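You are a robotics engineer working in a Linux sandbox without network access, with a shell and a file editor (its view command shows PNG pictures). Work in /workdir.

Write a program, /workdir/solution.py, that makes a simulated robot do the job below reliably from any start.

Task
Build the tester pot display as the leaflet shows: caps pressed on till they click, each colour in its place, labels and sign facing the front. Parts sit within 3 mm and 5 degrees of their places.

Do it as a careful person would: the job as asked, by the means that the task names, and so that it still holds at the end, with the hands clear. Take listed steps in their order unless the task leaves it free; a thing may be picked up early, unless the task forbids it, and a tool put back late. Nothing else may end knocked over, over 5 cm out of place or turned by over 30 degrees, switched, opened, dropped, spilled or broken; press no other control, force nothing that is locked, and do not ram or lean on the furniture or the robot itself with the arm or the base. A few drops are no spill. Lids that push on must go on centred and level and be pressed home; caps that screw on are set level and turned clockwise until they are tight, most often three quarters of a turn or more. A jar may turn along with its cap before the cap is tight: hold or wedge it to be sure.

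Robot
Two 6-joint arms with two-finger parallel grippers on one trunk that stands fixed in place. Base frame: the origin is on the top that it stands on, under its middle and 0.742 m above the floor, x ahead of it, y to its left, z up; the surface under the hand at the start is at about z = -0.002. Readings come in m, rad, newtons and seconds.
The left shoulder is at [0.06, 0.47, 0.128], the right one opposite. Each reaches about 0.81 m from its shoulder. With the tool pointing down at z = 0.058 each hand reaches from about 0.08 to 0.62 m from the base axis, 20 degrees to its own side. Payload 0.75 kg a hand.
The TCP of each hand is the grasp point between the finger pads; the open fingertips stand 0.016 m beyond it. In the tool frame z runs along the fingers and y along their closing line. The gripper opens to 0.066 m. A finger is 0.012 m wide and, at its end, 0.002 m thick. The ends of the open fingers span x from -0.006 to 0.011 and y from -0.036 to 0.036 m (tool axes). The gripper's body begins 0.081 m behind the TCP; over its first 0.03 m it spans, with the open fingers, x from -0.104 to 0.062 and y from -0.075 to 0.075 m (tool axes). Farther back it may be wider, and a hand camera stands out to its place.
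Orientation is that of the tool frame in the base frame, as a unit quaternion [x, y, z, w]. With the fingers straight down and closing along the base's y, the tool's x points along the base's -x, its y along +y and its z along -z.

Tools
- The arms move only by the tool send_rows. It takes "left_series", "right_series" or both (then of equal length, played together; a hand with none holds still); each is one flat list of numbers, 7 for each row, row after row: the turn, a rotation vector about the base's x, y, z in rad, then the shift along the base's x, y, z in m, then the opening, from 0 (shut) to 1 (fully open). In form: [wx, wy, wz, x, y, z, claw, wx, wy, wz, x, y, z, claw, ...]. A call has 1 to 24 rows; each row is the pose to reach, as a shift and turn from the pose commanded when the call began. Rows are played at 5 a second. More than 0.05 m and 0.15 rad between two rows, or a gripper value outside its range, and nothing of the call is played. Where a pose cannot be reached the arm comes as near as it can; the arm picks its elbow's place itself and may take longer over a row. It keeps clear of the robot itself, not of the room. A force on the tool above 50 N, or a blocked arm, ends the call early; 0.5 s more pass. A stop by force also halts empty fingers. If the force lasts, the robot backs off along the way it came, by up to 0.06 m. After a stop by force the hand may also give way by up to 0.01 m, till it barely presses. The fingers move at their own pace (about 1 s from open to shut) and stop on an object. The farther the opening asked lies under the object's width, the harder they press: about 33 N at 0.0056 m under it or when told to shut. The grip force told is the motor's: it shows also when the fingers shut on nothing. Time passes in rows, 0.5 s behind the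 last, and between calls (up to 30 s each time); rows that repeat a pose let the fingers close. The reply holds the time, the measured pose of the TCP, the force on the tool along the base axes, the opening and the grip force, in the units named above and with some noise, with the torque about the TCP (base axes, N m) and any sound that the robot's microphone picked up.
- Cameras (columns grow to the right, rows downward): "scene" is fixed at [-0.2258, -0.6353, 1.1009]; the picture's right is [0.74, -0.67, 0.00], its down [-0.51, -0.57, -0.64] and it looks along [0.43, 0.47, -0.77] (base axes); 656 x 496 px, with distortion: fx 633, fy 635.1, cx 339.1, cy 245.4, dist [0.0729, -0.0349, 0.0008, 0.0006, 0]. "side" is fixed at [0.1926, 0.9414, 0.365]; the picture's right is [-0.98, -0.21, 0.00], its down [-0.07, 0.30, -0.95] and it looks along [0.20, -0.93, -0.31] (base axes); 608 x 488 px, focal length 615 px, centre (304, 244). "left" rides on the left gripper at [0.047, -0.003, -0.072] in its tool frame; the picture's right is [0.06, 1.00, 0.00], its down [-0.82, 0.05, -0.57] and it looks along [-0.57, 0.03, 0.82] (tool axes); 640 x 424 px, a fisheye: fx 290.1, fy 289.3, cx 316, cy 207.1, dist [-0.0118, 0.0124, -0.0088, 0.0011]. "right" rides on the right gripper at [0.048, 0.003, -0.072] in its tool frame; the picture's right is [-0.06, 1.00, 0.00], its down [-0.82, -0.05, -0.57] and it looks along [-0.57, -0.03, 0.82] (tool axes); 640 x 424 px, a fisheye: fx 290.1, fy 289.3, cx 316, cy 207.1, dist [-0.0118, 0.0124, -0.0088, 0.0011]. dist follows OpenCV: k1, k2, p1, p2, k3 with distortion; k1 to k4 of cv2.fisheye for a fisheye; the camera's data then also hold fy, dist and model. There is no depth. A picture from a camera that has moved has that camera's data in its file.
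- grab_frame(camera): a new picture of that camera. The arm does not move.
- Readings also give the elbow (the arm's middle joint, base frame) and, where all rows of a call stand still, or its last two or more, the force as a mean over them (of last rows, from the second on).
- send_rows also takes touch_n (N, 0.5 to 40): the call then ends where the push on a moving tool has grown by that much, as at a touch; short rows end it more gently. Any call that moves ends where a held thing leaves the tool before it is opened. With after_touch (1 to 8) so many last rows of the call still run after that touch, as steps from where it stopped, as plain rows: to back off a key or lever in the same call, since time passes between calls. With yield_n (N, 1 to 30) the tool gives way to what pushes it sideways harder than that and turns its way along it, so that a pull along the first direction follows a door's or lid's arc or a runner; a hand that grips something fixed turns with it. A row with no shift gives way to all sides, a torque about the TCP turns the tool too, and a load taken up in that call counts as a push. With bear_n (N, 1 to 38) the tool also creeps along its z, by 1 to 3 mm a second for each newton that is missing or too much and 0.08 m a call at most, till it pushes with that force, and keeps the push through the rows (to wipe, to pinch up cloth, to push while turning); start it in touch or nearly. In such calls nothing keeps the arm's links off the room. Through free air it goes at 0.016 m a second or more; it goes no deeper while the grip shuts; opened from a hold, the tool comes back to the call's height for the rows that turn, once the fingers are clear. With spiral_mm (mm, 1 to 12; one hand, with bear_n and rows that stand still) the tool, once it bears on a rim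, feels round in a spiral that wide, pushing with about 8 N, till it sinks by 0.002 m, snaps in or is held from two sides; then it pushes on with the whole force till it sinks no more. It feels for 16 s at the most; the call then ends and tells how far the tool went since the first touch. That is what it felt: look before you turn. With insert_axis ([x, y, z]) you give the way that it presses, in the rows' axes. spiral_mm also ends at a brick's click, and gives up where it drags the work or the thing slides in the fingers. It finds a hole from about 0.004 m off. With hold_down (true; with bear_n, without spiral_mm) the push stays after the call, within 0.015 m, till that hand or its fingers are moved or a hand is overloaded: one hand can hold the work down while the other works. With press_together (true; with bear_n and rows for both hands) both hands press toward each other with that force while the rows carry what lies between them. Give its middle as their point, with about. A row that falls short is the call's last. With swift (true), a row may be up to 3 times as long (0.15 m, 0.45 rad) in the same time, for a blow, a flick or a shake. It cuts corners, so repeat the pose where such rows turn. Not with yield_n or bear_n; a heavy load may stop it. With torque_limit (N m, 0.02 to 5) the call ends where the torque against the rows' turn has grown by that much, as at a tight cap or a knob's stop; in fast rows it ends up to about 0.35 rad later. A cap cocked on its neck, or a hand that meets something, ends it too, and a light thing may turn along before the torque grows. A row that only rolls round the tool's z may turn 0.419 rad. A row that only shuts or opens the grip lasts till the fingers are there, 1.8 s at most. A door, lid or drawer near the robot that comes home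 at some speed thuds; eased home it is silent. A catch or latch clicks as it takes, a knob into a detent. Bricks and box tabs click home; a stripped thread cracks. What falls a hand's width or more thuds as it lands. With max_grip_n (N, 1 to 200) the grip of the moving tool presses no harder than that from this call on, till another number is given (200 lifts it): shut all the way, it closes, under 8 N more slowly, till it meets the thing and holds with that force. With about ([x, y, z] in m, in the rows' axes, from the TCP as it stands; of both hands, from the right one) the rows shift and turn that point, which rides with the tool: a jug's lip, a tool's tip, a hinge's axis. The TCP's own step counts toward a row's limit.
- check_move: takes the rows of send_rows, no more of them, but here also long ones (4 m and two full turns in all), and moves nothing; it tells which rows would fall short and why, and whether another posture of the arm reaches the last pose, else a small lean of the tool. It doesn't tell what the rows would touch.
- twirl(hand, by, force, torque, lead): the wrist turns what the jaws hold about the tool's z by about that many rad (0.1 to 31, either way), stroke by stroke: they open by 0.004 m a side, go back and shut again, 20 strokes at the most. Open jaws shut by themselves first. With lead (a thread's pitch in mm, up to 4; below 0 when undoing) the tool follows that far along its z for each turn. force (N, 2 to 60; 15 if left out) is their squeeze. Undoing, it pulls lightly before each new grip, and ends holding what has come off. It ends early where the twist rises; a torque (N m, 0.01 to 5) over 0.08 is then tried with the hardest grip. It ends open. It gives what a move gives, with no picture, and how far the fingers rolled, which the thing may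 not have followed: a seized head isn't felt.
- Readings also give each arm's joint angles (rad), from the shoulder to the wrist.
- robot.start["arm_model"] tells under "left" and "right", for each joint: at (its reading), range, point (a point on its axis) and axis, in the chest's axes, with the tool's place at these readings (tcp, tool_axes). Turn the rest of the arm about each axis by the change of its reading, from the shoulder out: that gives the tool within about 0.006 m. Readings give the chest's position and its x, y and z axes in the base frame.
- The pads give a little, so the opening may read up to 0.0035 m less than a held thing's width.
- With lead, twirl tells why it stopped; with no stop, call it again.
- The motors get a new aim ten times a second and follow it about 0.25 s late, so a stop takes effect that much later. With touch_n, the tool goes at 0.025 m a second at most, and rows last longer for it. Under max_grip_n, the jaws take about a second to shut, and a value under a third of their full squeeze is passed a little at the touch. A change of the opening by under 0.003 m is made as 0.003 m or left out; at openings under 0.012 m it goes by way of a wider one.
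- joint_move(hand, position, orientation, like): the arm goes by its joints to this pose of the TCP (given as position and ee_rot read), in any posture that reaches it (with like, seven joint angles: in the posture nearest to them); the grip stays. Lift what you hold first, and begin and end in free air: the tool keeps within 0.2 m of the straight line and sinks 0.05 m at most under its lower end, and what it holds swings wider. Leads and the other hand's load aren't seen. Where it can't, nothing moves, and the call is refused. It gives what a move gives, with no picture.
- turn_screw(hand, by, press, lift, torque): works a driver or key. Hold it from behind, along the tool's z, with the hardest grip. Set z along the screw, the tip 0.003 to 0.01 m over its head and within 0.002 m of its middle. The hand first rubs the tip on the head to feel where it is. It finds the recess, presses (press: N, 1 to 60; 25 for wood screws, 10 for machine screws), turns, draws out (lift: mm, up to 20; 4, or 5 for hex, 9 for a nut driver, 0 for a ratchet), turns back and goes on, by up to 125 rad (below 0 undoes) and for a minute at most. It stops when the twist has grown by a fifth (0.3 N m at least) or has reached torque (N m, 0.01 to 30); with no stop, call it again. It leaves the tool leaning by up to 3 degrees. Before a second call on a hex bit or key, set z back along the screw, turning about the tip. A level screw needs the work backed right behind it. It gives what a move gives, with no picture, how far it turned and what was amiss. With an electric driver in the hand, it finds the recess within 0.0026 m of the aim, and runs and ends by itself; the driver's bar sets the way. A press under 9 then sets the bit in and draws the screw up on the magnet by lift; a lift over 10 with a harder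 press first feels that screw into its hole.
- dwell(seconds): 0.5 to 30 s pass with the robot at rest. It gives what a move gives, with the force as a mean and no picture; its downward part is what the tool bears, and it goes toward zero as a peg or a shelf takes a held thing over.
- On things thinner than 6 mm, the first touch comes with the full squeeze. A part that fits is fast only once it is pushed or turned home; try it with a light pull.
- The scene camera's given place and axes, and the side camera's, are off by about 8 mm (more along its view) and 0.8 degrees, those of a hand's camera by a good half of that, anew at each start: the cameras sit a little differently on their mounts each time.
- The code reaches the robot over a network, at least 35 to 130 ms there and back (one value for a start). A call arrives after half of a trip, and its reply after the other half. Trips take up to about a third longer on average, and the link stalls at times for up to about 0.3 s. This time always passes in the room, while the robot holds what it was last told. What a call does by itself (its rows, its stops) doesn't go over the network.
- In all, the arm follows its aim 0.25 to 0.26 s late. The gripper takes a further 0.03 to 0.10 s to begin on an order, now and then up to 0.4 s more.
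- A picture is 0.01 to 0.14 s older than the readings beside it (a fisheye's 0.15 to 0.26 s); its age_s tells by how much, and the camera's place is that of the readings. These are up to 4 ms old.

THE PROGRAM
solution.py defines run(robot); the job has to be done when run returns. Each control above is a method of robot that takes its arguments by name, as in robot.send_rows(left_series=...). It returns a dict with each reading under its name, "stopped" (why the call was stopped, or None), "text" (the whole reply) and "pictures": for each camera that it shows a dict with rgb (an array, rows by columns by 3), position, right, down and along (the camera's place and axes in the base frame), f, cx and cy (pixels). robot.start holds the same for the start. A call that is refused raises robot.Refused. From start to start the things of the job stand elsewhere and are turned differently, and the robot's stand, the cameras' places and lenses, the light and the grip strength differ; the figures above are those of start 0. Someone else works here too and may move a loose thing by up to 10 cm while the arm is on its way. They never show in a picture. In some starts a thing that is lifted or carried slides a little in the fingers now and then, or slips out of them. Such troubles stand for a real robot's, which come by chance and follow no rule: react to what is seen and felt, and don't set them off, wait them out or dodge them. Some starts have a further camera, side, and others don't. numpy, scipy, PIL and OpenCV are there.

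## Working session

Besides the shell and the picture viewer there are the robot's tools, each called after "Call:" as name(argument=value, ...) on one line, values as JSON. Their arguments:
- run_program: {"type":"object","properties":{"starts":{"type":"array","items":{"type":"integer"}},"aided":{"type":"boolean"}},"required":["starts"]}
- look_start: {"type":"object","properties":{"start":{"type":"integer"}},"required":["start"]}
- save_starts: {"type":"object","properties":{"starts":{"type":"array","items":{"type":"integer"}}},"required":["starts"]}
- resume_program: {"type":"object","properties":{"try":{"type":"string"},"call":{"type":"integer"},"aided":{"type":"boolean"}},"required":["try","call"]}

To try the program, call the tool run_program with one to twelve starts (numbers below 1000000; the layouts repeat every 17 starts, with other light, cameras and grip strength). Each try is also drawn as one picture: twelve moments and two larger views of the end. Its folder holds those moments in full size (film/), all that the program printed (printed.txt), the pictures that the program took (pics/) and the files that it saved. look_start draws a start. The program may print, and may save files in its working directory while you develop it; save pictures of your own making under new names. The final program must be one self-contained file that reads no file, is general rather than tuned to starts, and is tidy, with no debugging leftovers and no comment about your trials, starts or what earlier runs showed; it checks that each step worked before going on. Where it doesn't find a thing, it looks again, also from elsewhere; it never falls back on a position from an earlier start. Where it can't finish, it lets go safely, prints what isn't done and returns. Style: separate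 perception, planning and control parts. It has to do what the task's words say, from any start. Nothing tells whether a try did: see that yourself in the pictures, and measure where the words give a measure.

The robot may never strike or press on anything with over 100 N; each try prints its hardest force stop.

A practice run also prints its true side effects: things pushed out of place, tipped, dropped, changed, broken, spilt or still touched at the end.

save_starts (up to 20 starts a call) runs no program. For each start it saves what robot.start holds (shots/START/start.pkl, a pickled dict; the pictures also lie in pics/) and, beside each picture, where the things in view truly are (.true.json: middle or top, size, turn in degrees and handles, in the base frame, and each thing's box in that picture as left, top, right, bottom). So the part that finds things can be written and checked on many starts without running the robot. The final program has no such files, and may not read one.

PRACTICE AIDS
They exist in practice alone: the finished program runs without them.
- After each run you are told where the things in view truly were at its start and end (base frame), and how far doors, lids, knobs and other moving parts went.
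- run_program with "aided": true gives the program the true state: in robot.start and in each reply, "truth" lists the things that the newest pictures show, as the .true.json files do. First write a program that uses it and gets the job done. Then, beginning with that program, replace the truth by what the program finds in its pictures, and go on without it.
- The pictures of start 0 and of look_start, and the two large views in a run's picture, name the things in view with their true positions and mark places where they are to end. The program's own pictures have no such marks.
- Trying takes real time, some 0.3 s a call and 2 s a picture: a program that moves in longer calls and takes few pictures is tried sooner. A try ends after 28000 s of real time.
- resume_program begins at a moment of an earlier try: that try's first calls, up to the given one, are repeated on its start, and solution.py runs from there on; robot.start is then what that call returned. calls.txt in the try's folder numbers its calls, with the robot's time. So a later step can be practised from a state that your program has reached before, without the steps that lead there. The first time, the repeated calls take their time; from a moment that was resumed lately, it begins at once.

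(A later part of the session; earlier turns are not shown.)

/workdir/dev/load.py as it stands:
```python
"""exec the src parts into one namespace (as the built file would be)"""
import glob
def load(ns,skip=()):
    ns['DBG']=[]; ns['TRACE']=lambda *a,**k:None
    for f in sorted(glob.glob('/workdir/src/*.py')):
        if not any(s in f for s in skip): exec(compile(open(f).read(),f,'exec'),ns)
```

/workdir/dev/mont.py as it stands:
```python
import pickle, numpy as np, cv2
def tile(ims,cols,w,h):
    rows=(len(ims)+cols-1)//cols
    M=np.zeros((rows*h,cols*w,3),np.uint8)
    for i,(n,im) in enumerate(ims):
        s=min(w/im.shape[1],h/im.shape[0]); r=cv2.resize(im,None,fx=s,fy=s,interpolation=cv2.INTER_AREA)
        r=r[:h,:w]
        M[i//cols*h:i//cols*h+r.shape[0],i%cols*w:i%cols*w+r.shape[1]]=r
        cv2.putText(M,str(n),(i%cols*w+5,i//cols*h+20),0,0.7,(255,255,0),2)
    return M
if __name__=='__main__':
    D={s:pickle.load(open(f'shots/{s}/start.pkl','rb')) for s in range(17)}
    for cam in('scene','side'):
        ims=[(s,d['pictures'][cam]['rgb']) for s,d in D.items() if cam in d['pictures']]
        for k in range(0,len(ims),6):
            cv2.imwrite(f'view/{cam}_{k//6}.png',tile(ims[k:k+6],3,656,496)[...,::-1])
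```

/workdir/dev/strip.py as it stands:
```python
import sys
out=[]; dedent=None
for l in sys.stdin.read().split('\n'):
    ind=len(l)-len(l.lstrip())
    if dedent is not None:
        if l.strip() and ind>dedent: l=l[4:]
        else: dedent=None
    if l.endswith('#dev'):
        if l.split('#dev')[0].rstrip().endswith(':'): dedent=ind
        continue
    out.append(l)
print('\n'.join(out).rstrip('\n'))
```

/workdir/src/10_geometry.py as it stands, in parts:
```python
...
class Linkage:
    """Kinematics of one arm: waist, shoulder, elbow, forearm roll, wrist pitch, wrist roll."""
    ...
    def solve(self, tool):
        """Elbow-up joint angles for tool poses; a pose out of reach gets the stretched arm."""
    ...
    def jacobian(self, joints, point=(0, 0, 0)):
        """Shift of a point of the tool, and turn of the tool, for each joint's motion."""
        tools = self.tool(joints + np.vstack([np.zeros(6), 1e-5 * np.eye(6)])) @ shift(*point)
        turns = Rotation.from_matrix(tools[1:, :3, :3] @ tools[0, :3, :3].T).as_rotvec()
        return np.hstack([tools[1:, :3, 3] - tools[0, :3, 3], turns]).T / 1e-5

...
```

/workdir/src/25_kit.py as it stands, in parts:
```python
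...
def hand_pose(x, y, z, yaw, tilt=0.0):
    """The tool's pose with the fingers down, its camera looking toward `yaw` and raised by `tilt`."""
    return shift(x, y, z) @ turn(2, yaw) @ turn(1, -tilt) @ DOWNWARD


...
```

View /workdir/view/a.png

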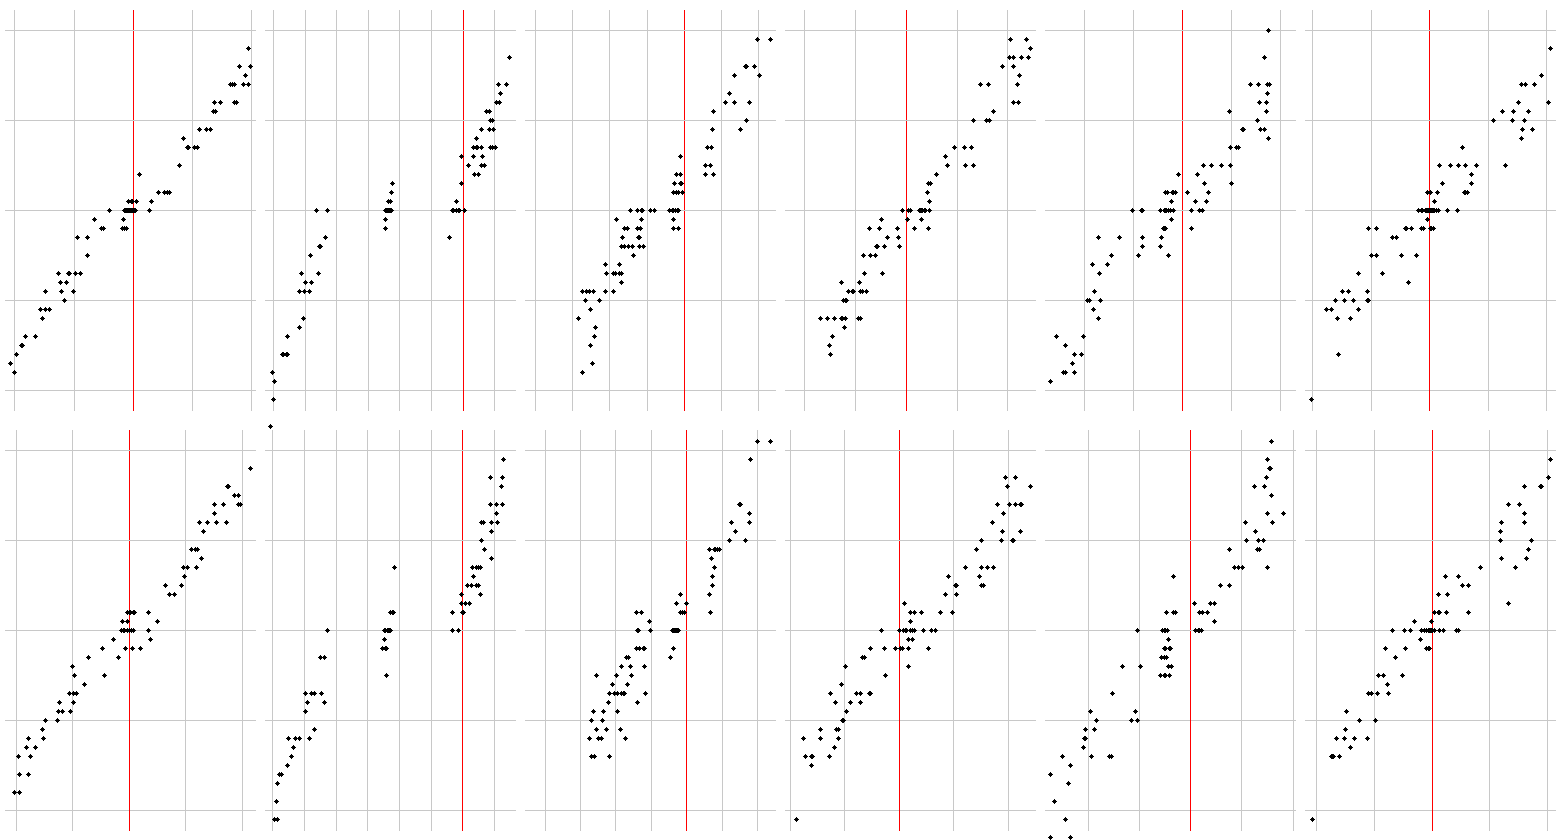

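```bash
cd /workdir/dev && cat > st2.py <<'EOF'
from pt import *
np.set_printoptions(linewidth=220,suppress=True,precision=1,floatmode='fixed')
L=Linkage('left')
for run in('027_start1','027_start5'):
    o=pickle.load(open(f'/workdir/runs/{run}/out.pkl','rb')); R=o['big']; J=L.jacobian(R[0,3])
    for k in(1,2,3):
        E=(R[:,k]-R[:,0]); E=(E-E.mean(0))*1e3; print(run,k,'twist sd',(E@J.T).std(0))
    print((E@J.T).T); print(E.T)
    R=o['rand']; lag=(R[1:,3]-R[1:,0])*1e3; mv=np.diff(R[:,3],axis=0)*1e3
    for j in range(6): print(j,[ '%.1f+-%.1f(%d)'%(lag[m,j].mean(),lag[m,j].std(),m.sum()) for m in(mv[:,j]>8,(mv[:,j]>3)&(mv[:,j]<8),(mv[:,j]<-3)&(mv[:,j]>-8),mv[:,j]<-8)])
o=pickle.load(open('/workdir/runs/024_start1/out.pkl','rb')); q0=L.solve(hand_pose(.40,.25,.26,-.5))
for k,R in o.items():
    J=L.jacobian(q0+.05*np.array([1,1,-1,1,1,1])); D=np.r_[np.diff(R[2:24],axis=0),np.diff(R[26:],axis=0)]*1e3; print(k,(D@J.T).std(0)/1.41)
EOF
python st2.py
```

```text
027_start1 1 twist sd [0.3 0.3 0.2 2.1 1.6 2.2]
027_start1 2 twist sd [0.3 0.4 0.5 2.3 2.0 2.0]
027_start1 3 twist sd [0.3 0.3 0.3 2.1 1.6 1.8]
[[-0.3  0.1  0.1 -0.1 -0.4  0.2  0.2 -0.5  0.3  0.2  0.3  0.1]
 [-0.4 -0.1  0.1  0.2 -0.3  0.7 -0.4  0.2  0.2  0.0  0.2 -0.4]
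 [-0.1  0.2  0.5 -0.2  0.3 -0.1 -0.2  0.1 -0.7  0.2  0.2 -0.1]
 [-2.4 -0.3 -1.0  3.2 -0.3 -3.3 -0.8 -2.3  2.5  2.7 -0.2  2.3]
 [ 1.5 -2.3 -1.6 -0.9 -1.6  2.0  2.3  1.7  0.3  0.8 -1.8 -0.4]
 [ 3.9  0.1 -0.8  2.4 -3.0 -0.5 -1.0 -0.7 -0.3  1.3 -2.1  0.6]]
[[ 0.4  0.5 -0.4  1.4  0.9 -3.6 -0.3 -1.1  0.2  0.9 -0.7  1.8]
 [-0.7 -1.0 -1.0 -0.3 -1.6 -0.7  2.4 -1.6  1.5  2.0 -0.5  1.6]
 [ 1.5  1.0  0.1  0.7  1.4  1.5 -2.8  1.9 -0.0 -3.7  0.3 -2.0]
 [ 1.6 -1.0  0.5 -4.3  0.2  5.0  2.1  3.4 -2.0 -2.7  0.1 -2.9]
 [-1.2 -2.2 -0.9 -0.0 -1.1 -0.2  2.1  0.2 -0.0  3.6 -1.1  1.0]
 [ 4.5  0.3 -1.4  3.7 -2.3 -4.0 -1.0 -1.6 -0.2  2.5 -3.0  2.4]]
0 ['-3.3+-0.8(20)', '-3.7+-1.1(5)', '3.4+-1.1(9)', '2.7+-0.9(17)']
1 ['-0.2+-1.2(18)', '-0.7+-2.5(12)', '38.6+-1.9(6)', '37.9+-1.4(17)']
2 ['2.1+-2.5(16)', '3.9+-4.8(9)', '13.7+-2.6(16)', '15.1+-3.4(15)']
3 ['-2.0+-2.2(19)', '-1.1+-2.0(7)', '3.2+-1.9(12)', '3.0+-1.8(23)']
4 ['-4.5+-3.1(17)', '-4.1+-2.6(10)', '5.7+-4.5(10)', '5.3+-2.0(16)']
5 ['-3.3+-2.2(17)', '-1.3+-3.5(9)', '1.9+-3.2(10)', '2.7+-2.5(15)']
027_start5 1 twist sd [0.2 0.2 0.3 1.3 1.7 1.5]
027_start5 2 twist sd [0.2 0.3 0.4 1.4 2.0 1.6]
027_start5 3 twist sd [0.2 0.3 0.3 1.1 1.6 1.5]
[[ 0.2  0.2  0.5 -0.3 -0.1 -0.2 -0.1 -0.2 -0.1  0.1 -0.2  0.3]
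 [ 0.2  0.0  0.0 -0.5 -0.2 -0.0 -0.1  0.3 -0.3 -0.2  0.3  0.5]
 [-0.2  0.2 -0.2 -0.1 -0.3  0.1  0.5  0.2  0.4 -0.6  0.1 -0.1]
 [ 1.0  1.4 -1.2 -1.3 -0.1 -1.1 -0.1 -0.4  0.9  0.6  1.9 -1.6]
 [-1.1 -0.6  0.1  0.4  2.9 -1.9  3.1 -0.9 -0.5 -0.7 -2.2  1.3]
 [ 0.4 -1.2 -2.2 -1.5  1.6  3.1  0.9 -0.8  0.3  1.3 -0.6 -1.3]]
[[ 0.0  0.2 -1.4  0.6 -0.0  0.7 -0.4 -0.3  1.3  0.9  0.9 -2.5]
 [-0.3  0.8  1.2 -0.1  1.4 -2.4  2.0 -1.8  0.3  0.3 -1.7  0.4]
 [ 1.1 -2.0 -0.9  0.6 -1.3  3.6 -4.7  1.9 -2.0  1.6  2.0  0.1]
 [-1.5 -1.2  2.2  1.6  1.0 -1.0  1.3  0.2 -1.5 -1.5 -2.7  3.1]
 [-1.3  1.5 -0.5 -0.7  2.2 -3.7  5.3 -1.0  1.5 -2.4 -1.3  0.4]
 [ 0.1 -0.9 -3.6 -0.9  2.0  3.5  1.2 -1.2  1.7  2.0 -0.2 -3.7]]
0 ['-2.9+-1.3(20)', '-3.4+-1.1(8)', '2.7+-1.3(11)', '3.1+-1.6(15)']
1 ['1.9+-1.9(20)', '2.5+-7.0(13)', '32.9+-8.2(5)', '36.8+-1.9(20)']
2 ['1.6+-2.8(17)', '3.8+-3.9(4)', '14.4+-3.8(14)', '14.2+-2.8(16)']
3 ['-5.6+-2.4(18)', '-5.1+-3.6(14)', '1.4+-2.4(11)', '1.8+-2.2(21)']
4 ['-2.9+-3.6(22)', '-1.8+-4.3(8)', '-0.5+-3.5(11)', '2.9+-3.8(21)']
5 ['-2.6+-2.2(16)', '-2.7+-3.3(7)', '3.0+-2.0(11)', '2.3+-1.9(13)']
('row1', 0) [0.3 0.3 0.4 1.8 3.2 1.5]
('row1+4', 0) [0.4 0.4 0.4 2.1 3.5 1.5]
('ramp8', 0) [0.5 0.6 0.5 2.3 3.2 1.6]
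('jm', 0) [0.3 0.3 0.4 1.7 3.2 1.4]
('row1', 1) [0.4 0.3 0.5 2.4 3.0 1.5]
('row1+4', 1) [0.5 0.5 0.4 2.3 3.1 1.8]
('ramp8', 1) [0.5 0.4 0.5 2.1 3.1 1.7]
('jm', 1) [0.2 0.4 0.3 2.4 2.7 1.4]
```

```bash
cd /workdir && ls && wc -l src/* && cat build.sh
```

```text
__pycache__
backup
build.sh
data
dev
pics
runs
shots
solution.py
src
start0
view
   149 src/10_geometry.py
   177 src/20_solids.py
   171 src/25_kit.py
    67 src/27_kinds.py
   255 src/30_view.py
   129 src/40_search.py
   173 src/42_calibration.py
   214 src/45_scene.py
    49 src/48_leaflet.py
    70 src/50_grips.py
   234 src/55_planner.py
   185 src/60_arm.py
   156 src/70_worker.py
   100 src/80_job.py
  2129 total
#!/bin/bash
# build.sh clean | build.sh dev [run_dir call]
cd /workdir
if [ "$1" = clean ]; then cat src/*.py | python dev/strip.py > solution.py
else
  R=None; [ -n "$2" ] && R="('$2',$3)"
  (echo "import os; os.environ['OMP_NUM_THREADS']=os.environ['OPENBLAS_NUM_THREADS']='1'"; cat src/*.py; echo; echo "RESUME=$R"; echo "cv2.setNumThreads(1)"; cat dev/hooks.py; [ -f dev/extra.py ] && cat dev/extra.py) > solution.py
fi
python -m py_compile solution.py && wc -l solution.py
```

```bash
cd /workdir && cat src/60_arm.py src/70_worker.py src/80_job.py
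```

```text
# ======================================================================================
# Control: one arm
# ======================================================================================

class Arm:
    """Moves one arm along joint paths, making up for its calibration errors and joint friction."""

    ROWS_PER_CALL, LEAST_MOVE = 24, 0.001
    COMPLIANCE = 1 / np.array([200, 500, 450, 50, 150, 50])

    def __init__(self, robot, side):
        self.robot, self.side = robot, side
        self.eye = Eye(robot.start, side)
        self.stated = self.eye.stated_linkage
        self.home = self.stated.solve(hand_pose(0.24, 0.5 * self.stated.sign, 0.25, 0.15 * self.stated.sign))
        self.held = self.hold = self.aim = self.read_joints = self.gap = None
        self.parked = self.anchored = False
        self.opening, self.clicks, self.drift = 1.0, 0, np.zeros(6)
        self.note(robot.start)

    # ---- what the arm reports

    def note(self, reading):
        self.read_joints = self.stated.solve(tool_reading(reading, self.side))
        self.gap = reading[self.side + "_finger_gap"]
        self.force = np.array(reading[self.side + "_contact_force"])
        self.clicks += any(sound in str(reading.get("heard")) for sound in ("snap", "click"))

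    @property
    def linkage(self):
        return self.eye.linkage

    @property
    def joints(self):
        return self.read_joints + self.eye.offsets

    @property
    def tool(self):
        return self.linkage.tool(self.joints)

    def look(self, screens):
        view = self.eye.view(self.robot.grab_frame(camera=self.side)["pictures"][self.side], self.gap, screens)
        self.read_joints = view.read_joints
        return view

    # ---- commands

    def anchor(self):
        """Give an absolute aim, so that later rows, which are relative, start from a known one."""
        self.drift = np.zeros(6)
        self.aim = self.joints - self.slack(self.joints)[0]
        tool, (waist, shoulder, elbow, roll, pitch, spin) = self.stated.tool(self.aim), self.aim
        try:
            self.note(self.robot.joint_move(hand=self.side, position=tool[:3, 3].tolist(),
                                            orientation=Rotation.from_matrix(tool[:3, :3]).as_quat().tolist(),
                                            like=[waist, shoulder, 0.0, elbow, roll, pitch, spin]))
            self.anchored = True
        except self.robot.Refused:
            self.anchored = False
            TRACE("anchor refused")  #dev

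    def send(self, rows, **options):
        rows = np.c_[rows, np.full(len(rows), self.opening)]
        reading = self.robot.send_rows(**{self.side + "_series": rows.ravel().tolist()}, **options)
        self.note(reading)
        return reading["stopped"]

    def play(self, aims):
        """Send joint aims as rows."""
        for first in range(0, len(aims), self.ROWS_PER_CALL):
            chunk = np.array(aims[first:first + self.ROWS_PER_CALL])
            origin, tools = self.stated.tool(self.aim), self.stated.tool(chunk)
            turns = Rotation.from_matrix(tools[:, :3, :3] @ origin[:3, :3].T).as_rotvec()
            stopped = self.send(np.c_[turns, tools[:, :3, 3] - origin[:3, 3]])
            self.aim = chunk[-1]
            if stopped:
                self.anchor()
                raise Setback(f"the {self.side} arm was stopped: {stopped}")

    def press(self, force, **options):
        """Push straight down with a force, and keep pushing."""
        lag, self.anchored = self.joints - self.aim, False
        stopped = self.send(np.zeros((8, 6)), bear_n=force, insert_axis=[0, 0, -1], **(options or {"hold_down": True}))
        self.aim = self.joints - lag
        return stopped

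    def set_gap(self, gap):
        self.opening = float(np.clip(gap / FULL_GAP, 0, 1))
        self.play([self.aim] * 3)

    # ---- friction

    def slack(self, joints):
        """Middle and half width of the band round its aim in which friction lets each joint rest."""
        load = self.linkage.weight_torques(joints)
        middle = np.array([0, 4 + 3.6 * load[1], 1.7 * load[2], 17 * load[3], 1 + 5 * load[4], 0])
        half = np.array([2.8, 10 + 1.6 * abs(load[1]), 2.3 * abs(load[2]), 1.9, 3.3, 2.8])
        return middle / 1000 + self.eye.offsets + self.drift, half / 1000

    def lead(self, postures):
        """Aims that take the joints through these postures against their friction, and each joint's last way."""
        aims, aim, last, way = [], self.aim, self.joints, np.zeros(6)
        for posture in postures:
            middle, half = self.slack(posture)
            moving = np.abs(posture - last) > self.LEAST_MOVE
            way = np.where(moving, np.sign(posture - last), way)
            idle = aim if len(postures) > 1 else np.clip(aim, last - middle - 0.3 * half, last - middle + 0.3 * half)
            aim, last = np.where(moving, posture - middle + way * half, idle), np.where(moving, posture, last)
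            aims.append(aim)
        return aims, way

    def learn(self, before, wanted, way):
        """Follow the slow drift of the friction bands, from where a move has left the joints."""
        middle, half = self.slack(self.joints)
        lag, move = self.joints - self.aim - middle, self.joints - before
        stuck = np.where(way != 0, self.joints - wanted, lag - np.clip(lag, -half, half))
        moved = lag + half * np.where(np.abs(move) > 0.02, way, np.sign(move))
        error = np.where(np.abs(move) > 1.5 * self.LEAST_MOVE, moved, stuck)
        self.drift = np.clip(self.drift + 0.7 * error, -0.012, 0.012)

    # ---- moves

    def pace(self, path, speed):
        """Postures, one for each row, that run along a joint path with a soft start and end."""
        fine = np.vstack([np.linspace(a, b, 8, endpoint=False) for a, b in zip(path, path[1:])] + [path[-1]])
        tools = self.linkage.tool(fine)
        shifts = np.linalg.norm(np.diff(tools[:, :3, 3], axis=0), axis=1)
        turns = Rotation.from_matrix(tools[1:, :3, :3] @ np.swapaxes(tools[:-1, :3, :3], 1, 2)).magnitude()
        swings = np.abs(np.diff(fine, axis=0)).max(1)
        time = np.r_[0, np.cumsum(np.max([shifts * 5 / speed, turns / 0.125, swings / 0.2], 0) + 1e-9)]
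        count = int(np.ceil(time[-1]))
        steps = np.ones(1) if count < 2 else np.r_[0.4, np.ones(count - 1), 0.45, 0.15]
        moments = np.cumsum(steps) / steps.sum() * time[-1]
        return np.stack([np.interp(moments, time, angles) for angles in fine.T], 1)

    def drive(self, postures):
        """Go through postures, with more rows wherever two lie too far apart for one."""
        rows, before, (aims, way) = [self.aim], self.joints, self.lead(postures)
        for aim in aims:
            step = to_twist(invert(self.stated.tool(rows[-1])) @ self.stated.tool(aim))
            count = int(max(np.linalg.norm(step[:3]) / 0.048, np.linalg.norm(step[3:]) / 0.145)) + 1
            rows.extend(np.linspace(rows[-1], aim, count + 1)[1:])
        self.parked = False
        self.play(rows[1:] + rows[-1:] * (len(rows) > 2))
        self.learn(before, postures[-1], way)

    def follow(self, vias, speed=0.2):
        """Go along straight lines of the joints, slowing down at each corner."""
        corners = [self.joints, *vias]
        self.drive([posture for leg in zip(corners, corners[1:]) for posture in self.pace(leg, speed)])
        if np.linalg.norm((self.linkage.tool(corners[-1]) - self.tool)[:3, 3]) > 20 * MM:
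            self.anchor()
            raise Setback(f"the {self.side} arm did not get where it was sent")

    def line_to(self, tool, speed=0.06):
        self.drive(self.pace([self.joints, *self.linkage.solve(blend(self.tool, tool, 6))], speed))

    def nudge(self, tool):
        """One short move to a pose close by."""
        self.drive([self.linkage.solve(tool)])

    def settle(self, tool, points, across, upward, tries=6):
        """Nudge until some points of the tool are within these tolerances of their places."""
        for _ in range(tries):
            misses = carry(self.tool, points) - carry(tool, points)
            TRACE("  settle", misses / MM)  #dev
            if np.linalg.norm(misses[:, :2], axis=1).max() < across and np.abs(misses[:, 2]).max() < upward:
                break
            self.nudge(tool)

    def bear_down(self, point, spot, most):
        """Press a point of the tool down on a spot, harder and harder, until something clicks; then ease off."""
        aims, clicks, idle = [self.aim], self.clicks, self.force[2]
        while self.clicks == clicks and self.force[2] - idle < most and len(aims) < 20:
            jacobian = self.linkage.jacobian(self.joints, point)
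            step = -4.0 * jacobian[2] * self.COMPLIANCE
            miss = (spot - carry(self.tool, point))[:2]
            step[[0, 3, 4]] += 0.7 * np.linalg.lstsq(jacobian[:2, [0, 3, 4]], miss, rcond=0.05)[0]
            aims.append(self.aim + step)
            self.play(aims[-1:])
            TRACE("  bear", (carry(self.tool, point) - spot) / MM, self.force, "lag", (self.aim - self.read_joints) * 1000, "tq", -jacobian[:3].T @ self.force)  #dev
        self.play(aims[-2::-1])
        return self.clicks > clicks


# ======================================================================================
# Control: looking, picking and placing
# ======================================================================================

class Worker:
    """The skills of the two arms. One arm works at a time, while the other waits at its home posture."""

    def __init__(self, robot):
        self.arms = {side: Arm(robot, side) for side in ("left", "right")}
        self.scene = Scene()
        self.planner = Planner(self.scene, self.arms)

    def other(self, arm):
        return self.arms["right" if arm.side == "left" else "left"]

    def look(self, arm):
        other = self.other(arm)
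        return arm.look(arm_solids(other.linkage, other.joints))

    # ---- moving

    def travel(self, arm, joints, gap=None):
        if not self.other(arm).held:
            self.park(self.other(arm))
        self.go(arm, joints, gap)

    def go(self, arm, joints, gap=None):
        load = carry(invert(arm.hold), arm.held.kind.skin) if arm.held else None
        vias = self.planner.path(arm.side, joints, max(arm.gap, gap or 0), load)
        arm.opening = arm.opening if gap is None else gap / FULL_GAP
        TRACE("  go", arm.side, len(vias), joints)  #dev
        arm.follow(vias)

    def park(self, arm):
        if not arm.parked:
            self.go(arm, arm.home)
            arm.parked = True

    def inspect(self, points, distance, normals=None, count=1, without=()):
        """Pictures of some points, from different directions."""
        views = []
        for _ in range(count):
            side, joints = self.planner.viewpoint(points, distance, normals, views, without=without)
            self.travel(self.arms[side], joints, FULL_GAP)
            views.append(self.look(self.arms[side]))
        return views

    # ---- picking

    def track(self, thing, view, span):
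        fit, score = self.scene.resight(thing, [view], span)
        TRACE("  track", thing.name, "score %.2f" % score, DBG[-1], "moved", to_twist(invert(thing.pose) @ fit.pose) / UNITS)  #dev
        if fit.support < 0.42:
            raise Setback(f"the {thing.name} is not where it was")
        thing.pose = fit.pose

    def pick(self, arm, thing, hold):
        grips = GRIPS[thing.kind]
        self.travel(arm, arm.linkage.solve(thing.pose @ hold @ shift(z=-Planner.BACK_OFF)), grips.open_gap)
        self.track(thing, self.look(arm), 12 * MM)
        arm.line_to(thing.pose @ hold)
        self.track(thing, self.look(arm), 4 * MM)
        arm.settle(thing.pose @ hold, PADS[None], 1.0 * MM, 1.2 * MM)
        arm.set_gap(0)
        TRACE("  gap", arm.gap / MM, "hold off", to_twist(invert(hold) @ invert(thing.pose) @ arm.tool) / UNITS)  #dev
        if not -4.5 * MM < arm.gap - grips.width < 2 * MM:
            raise Setback(f"the fingers did not close on the {thing.name}")
        arm.held, arm.hold, thing.held, thing.seat = thing, invert(thing.pose) @ arm.tool, True, None
        arm.hold = arm.hold @ shift(y=(invert(arm.hold) @ [*(thing.kind.middle[:2]), hold[2, 3], 1])[1])
        arm.line_to(shift(z=Planner.RISE) @ arm.tool)

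    def check_hold(self, arm, view):
        thing = arm.held
        loose = sight_held(thing, arm.hold, view, freedom(5, 0.3, 5, 0.5, 6, 1), search=True)  #dev
        fit = sight_held(thing, arm.hold, view, freedom(1.5, 0.3, 1, 0.5, 2, 0.7))
        TRACE("  held", "%.2f %.2f %.0f" % (fit.support, loose.support, fit.amount), to_twist(invert(view.tool) @ fit.pose @ arm.hold) / UNITS, to_twist(invert(view.tool) @ loose.pose @ arm.hold) / UNITS, fit.spread() / MM, thing=(thing, fit.pose))  #dev
        thing.pose, arm.hold = fit.pose, invert(fit.pose) @ view.tool

    # ---- placing

    def aim_at(self, arm, step):
        """Where the seat is, as the camera that rides with the held part sees it."""
        view = self.look(arm)
        self.check_hold(arm, view)
        fit = self.scene.sight_display([view], step.seat[:3, 3], arm.held.solids)
        TRACE("  display", "%.2f %.0f" % (fit.support, fit.amount), to_twist(invert(self.scene.base.pose @ step.seat) @ fit.pose @ step.seat) / UNITS, fit.spread(step.seat[:3, 3]) / MM)  #dev
        if fit.support < 0.4:
            raise Setback("the base is not where it was")
        if fit.spread()[:2].max() < 0.5 * MM:
            self.scene.move_display(fit.pose)
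        return fit.pose @ step.seat

    def insert(self, arm, step):
        thing = arm.held
        seat = self.scene.base.pose @ step.seat
        way_round = invert(seat) @ self.planner.placing(arm.side, thing, arm.hold, seat)
        self.travel(arm, arm.linkage.solve(seat @ way_round @ shift(z=step.depth + 25 * MM) @ arm.hold))
        for height in (8 * MM, 2 * MM):
            seat = self.aim_at(arm, step) @ way_round
            tool = seat @ shift(z=step.depth + height) @ arm.hold
            arm.line_to(tool, 0.04)
        arm.settle(tool, carry(invert(arm.hold), step.feet), 0.7 * MM, 1.5 * MM)
        self.lower(arm, step, seat)
        tool = arm.tool
        self.release(arm)
        thing.seat = step.seat @ way_round
        thing.pose = self.scene.base.pose @ thing.seat
        if thing.kind is CAP:
            self.press_cap(arm, thing, tool, seat)

    def lower(self, arm, step, seat):
        def height():
            return (invert(seat) @ arm.tool @ invert(arm.hold))[2, 3]

        stalls = 0
        while stalls < 3 and height() > -1 * MM:
            before, drift = height(), arm.drift
            arm.nudge(seat @ shift(z=before - 4 * MM) @ arm.hold)
            TRACE("  lower", to_twist(invert(seat) @ arm.tool @ invert(arm.hold)) / UNITS, np.array(_S["last"][arm.side + "_contact_force"]))  #dev
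            stalls = (stalls + 1) * (before - height() < 1.5 * MM)
            if stalls:
                arm.drift = drift
                if height() < 1.5 * MM:
                    break
        if height() > 1.5 * MM and arm.held.kind is not CAP:
            seen = self.aim_at(arm, step)
            TRACE("  STUCK", carry(invert(seen) @ arm.tool @ invert(arm.hold), step.feet) / MM)  #dev
            stopped = arm.press(8, spiral_mm=2)
            TRACE("  spiral", stopped, to_twist(invert(seat) @ arm.tool @ invert(arm.hold)) / UNITS)  #dev
            seen = self.aim_at(arm, step)
            TRACE("  after", carry(invert(seen) @ arm.tool @ invert(arm.hold), step.feet) / MM)  #dev

    def press_cap(self, arm, cap, tool, seat):
        arm.set_gap(0)
        tips = np.array([[-1.3, 0, 16.4], [8.5, 0, 16.4]]) * MM
        slope = tool[2, 0]
        tip = tips.mean(0) + np.clip(-slope / 0.1, -1, 1) * (tips[1] - tips.mean(0)) * 0.8
        tool = make_pose(tool[:3, :3], carry(seat, [0, 0, CAP_HEIGHT + 5 * MM])) @ shift(*-tip)
        arm.line_to(tool)
        arm.settle(tool, tip[None], 1.0 * MM, 2 * MM)
        arm.nudge(shift(z=-4 * MM) @ tool)
        arm.bear_down(tip, carry(seat, CAP_HEIGHT * UP), 36)
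        arm.line_to(shift(z=40 * MM) @ arm.tool)

    def release(self, arm):
        thing = arm.held
        thing.pose = arm.tool @ invert(arm.hold)
        arm.line_to(shift(z=1 * MM) @ arm.tool)
        arm.set_gap(GRIPS[thing.kind].release_gap)
        arm.held, thing.held = None, False
        arm.line_to(arm.tool @ shift(z=-Planner.BACK_OFF))
        if not arm.anchored:
            arm.anchor()
        self.look(arm)  #dev


# ======================================================================================
# Control: the job
# ======================================================================================

class Job(Worker):
    STATIONS = ((0.25, 0.36, (1.2, -0.2, -1.6, -2.8)), (0.42, 0.30, (-2.8, -1.5, 0, 1.5)),
                (0.30, 0.08, (1.3, 0, -1.4, -2.8)))
    BASE_VIEWS = ((0, 0, 0.01), (1.3, 0.3, 0.09), (-1.3, 0.3, 0.09), (0, 0.55, 0.16), (2.5, 0, 0.04), (-2.5, 0, 0.04))

    def __init__(self, robot):
        super().__init__(robot)
        self.steps, self.done = leaflet_steps(), {}

    # ---- the first look round, from above everything

    def tour(self, arm, tools):
        views = []
        for joints in arm.linkage.solve(np.array(tools)):
            if arm.linkage.allows(joints):
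                arm.follow([joints])
                views.append(self.look(arm))
        return views

    def leave(self, arm):
        arm.follow([arm.home])
        arm.parked = True

    def round_the_base(self, arm, centre):
        outward = np.arctan2(*(centre - arm.linkage.shoulder[:2])[::-1])
        for yaw, tilt, distance in self.BASE_VIEWS:
            tools = np.array([shift(*centre) @ turn(2, outward) @ shift(-back) @ turn(2, yaw)
                              @ hand_pose(0.04 - distance, 0, 0.18, 0, tilt) for back in (0.05, 0.08, 0.11, 0.14)])
            yield tools[arm.linkage.allows(arm.linkage.solve(tools)).argmax()]

    def survey(self):
        for arm in self.arms.values():
            arm.anchor()
            self.leave(arm)
        views = []
        for arm in self.arms.values():
            sign = arm.stated.sign
            seen = self.tour(arm, [hand_pose(x, sign * y, 0.22, sign * yaw, 0.25)
                                   for x, y, yaws in self.STATIONS for yaw in yaws])
            self.leave(arm)
            arm.eye.balance(seen)
            arm.eye.sight_fingers(seen[:5], search=True)
            views += [arm.eye.place(view) for view in seen]
        base = glimpse_base(views)
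        if base is None:
            raise Setback("the base was not found")
        for arm in self.arms.values():
            tools = list(self.round_the_base(arm, base[:2, 3]))
            views += self.tour(arm, tools[:-2])
            arm.set_gap(20 * MM)
            views += self.tour(arm, tools[-2:])
            arm.opening = 1.0
            self.leave(arm)
        self.scene.set_base(calibrate_on_base({side: arm.eye for side, arm in self.arms.items()}, views, base))
        self.scene.take_stock(views)
        self.scene.map_table(views)
        TRACE("stock", [kind.name for kind in self.scene.missing()], [pot.name for pot in self.scene.of(POT) if not pot.faced])  #dev

    # ---- the leaflet's steps

    def part_for(self, step):
        goal = (self.scene.base.pose @ step.seat)[:3, 3]
        loose = [thing for thing in self.scene.things if thing.name == step.name and thing.seat is None]
        if not loose:
            raise Setback(f"the {step.name} was not found")
        return min(loose, key=lambda thing: np.linalg.norm(thing.middle - goal))

    def carry_out(self, step):
        thing = self.part_for(step)
        plan = self.planner.transfer(thing, self.scene.base.pose @ step.seat)
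        TRACE("STEP", step.name, plan.side, "%.1f" % plan.cost, plan.stage is not None, "tilt %.0f" % ((np.pi - lean(plan.hold)) / DEG))  #dev
        arm = self.arms[plan.side]
        self.pick(arm, thing, plan.hold)
        self.insert(arm, step)
        self.done[step] = thing

    def build(self):
        if self.scene.base is None:  #dev
            self.survey()
        for step in self.steps:
            SNAPSHOT(self)  #dev
            if step not in self.done:
                self.carry_out(step)
        for arm in self.arms.values():
            self.park(arm)


def run(robot):
    job = Job(robot)
    job = RESTORE(job)  #dev
    try:
        job.build()
    except Setback as setback:
        print(setback)
```

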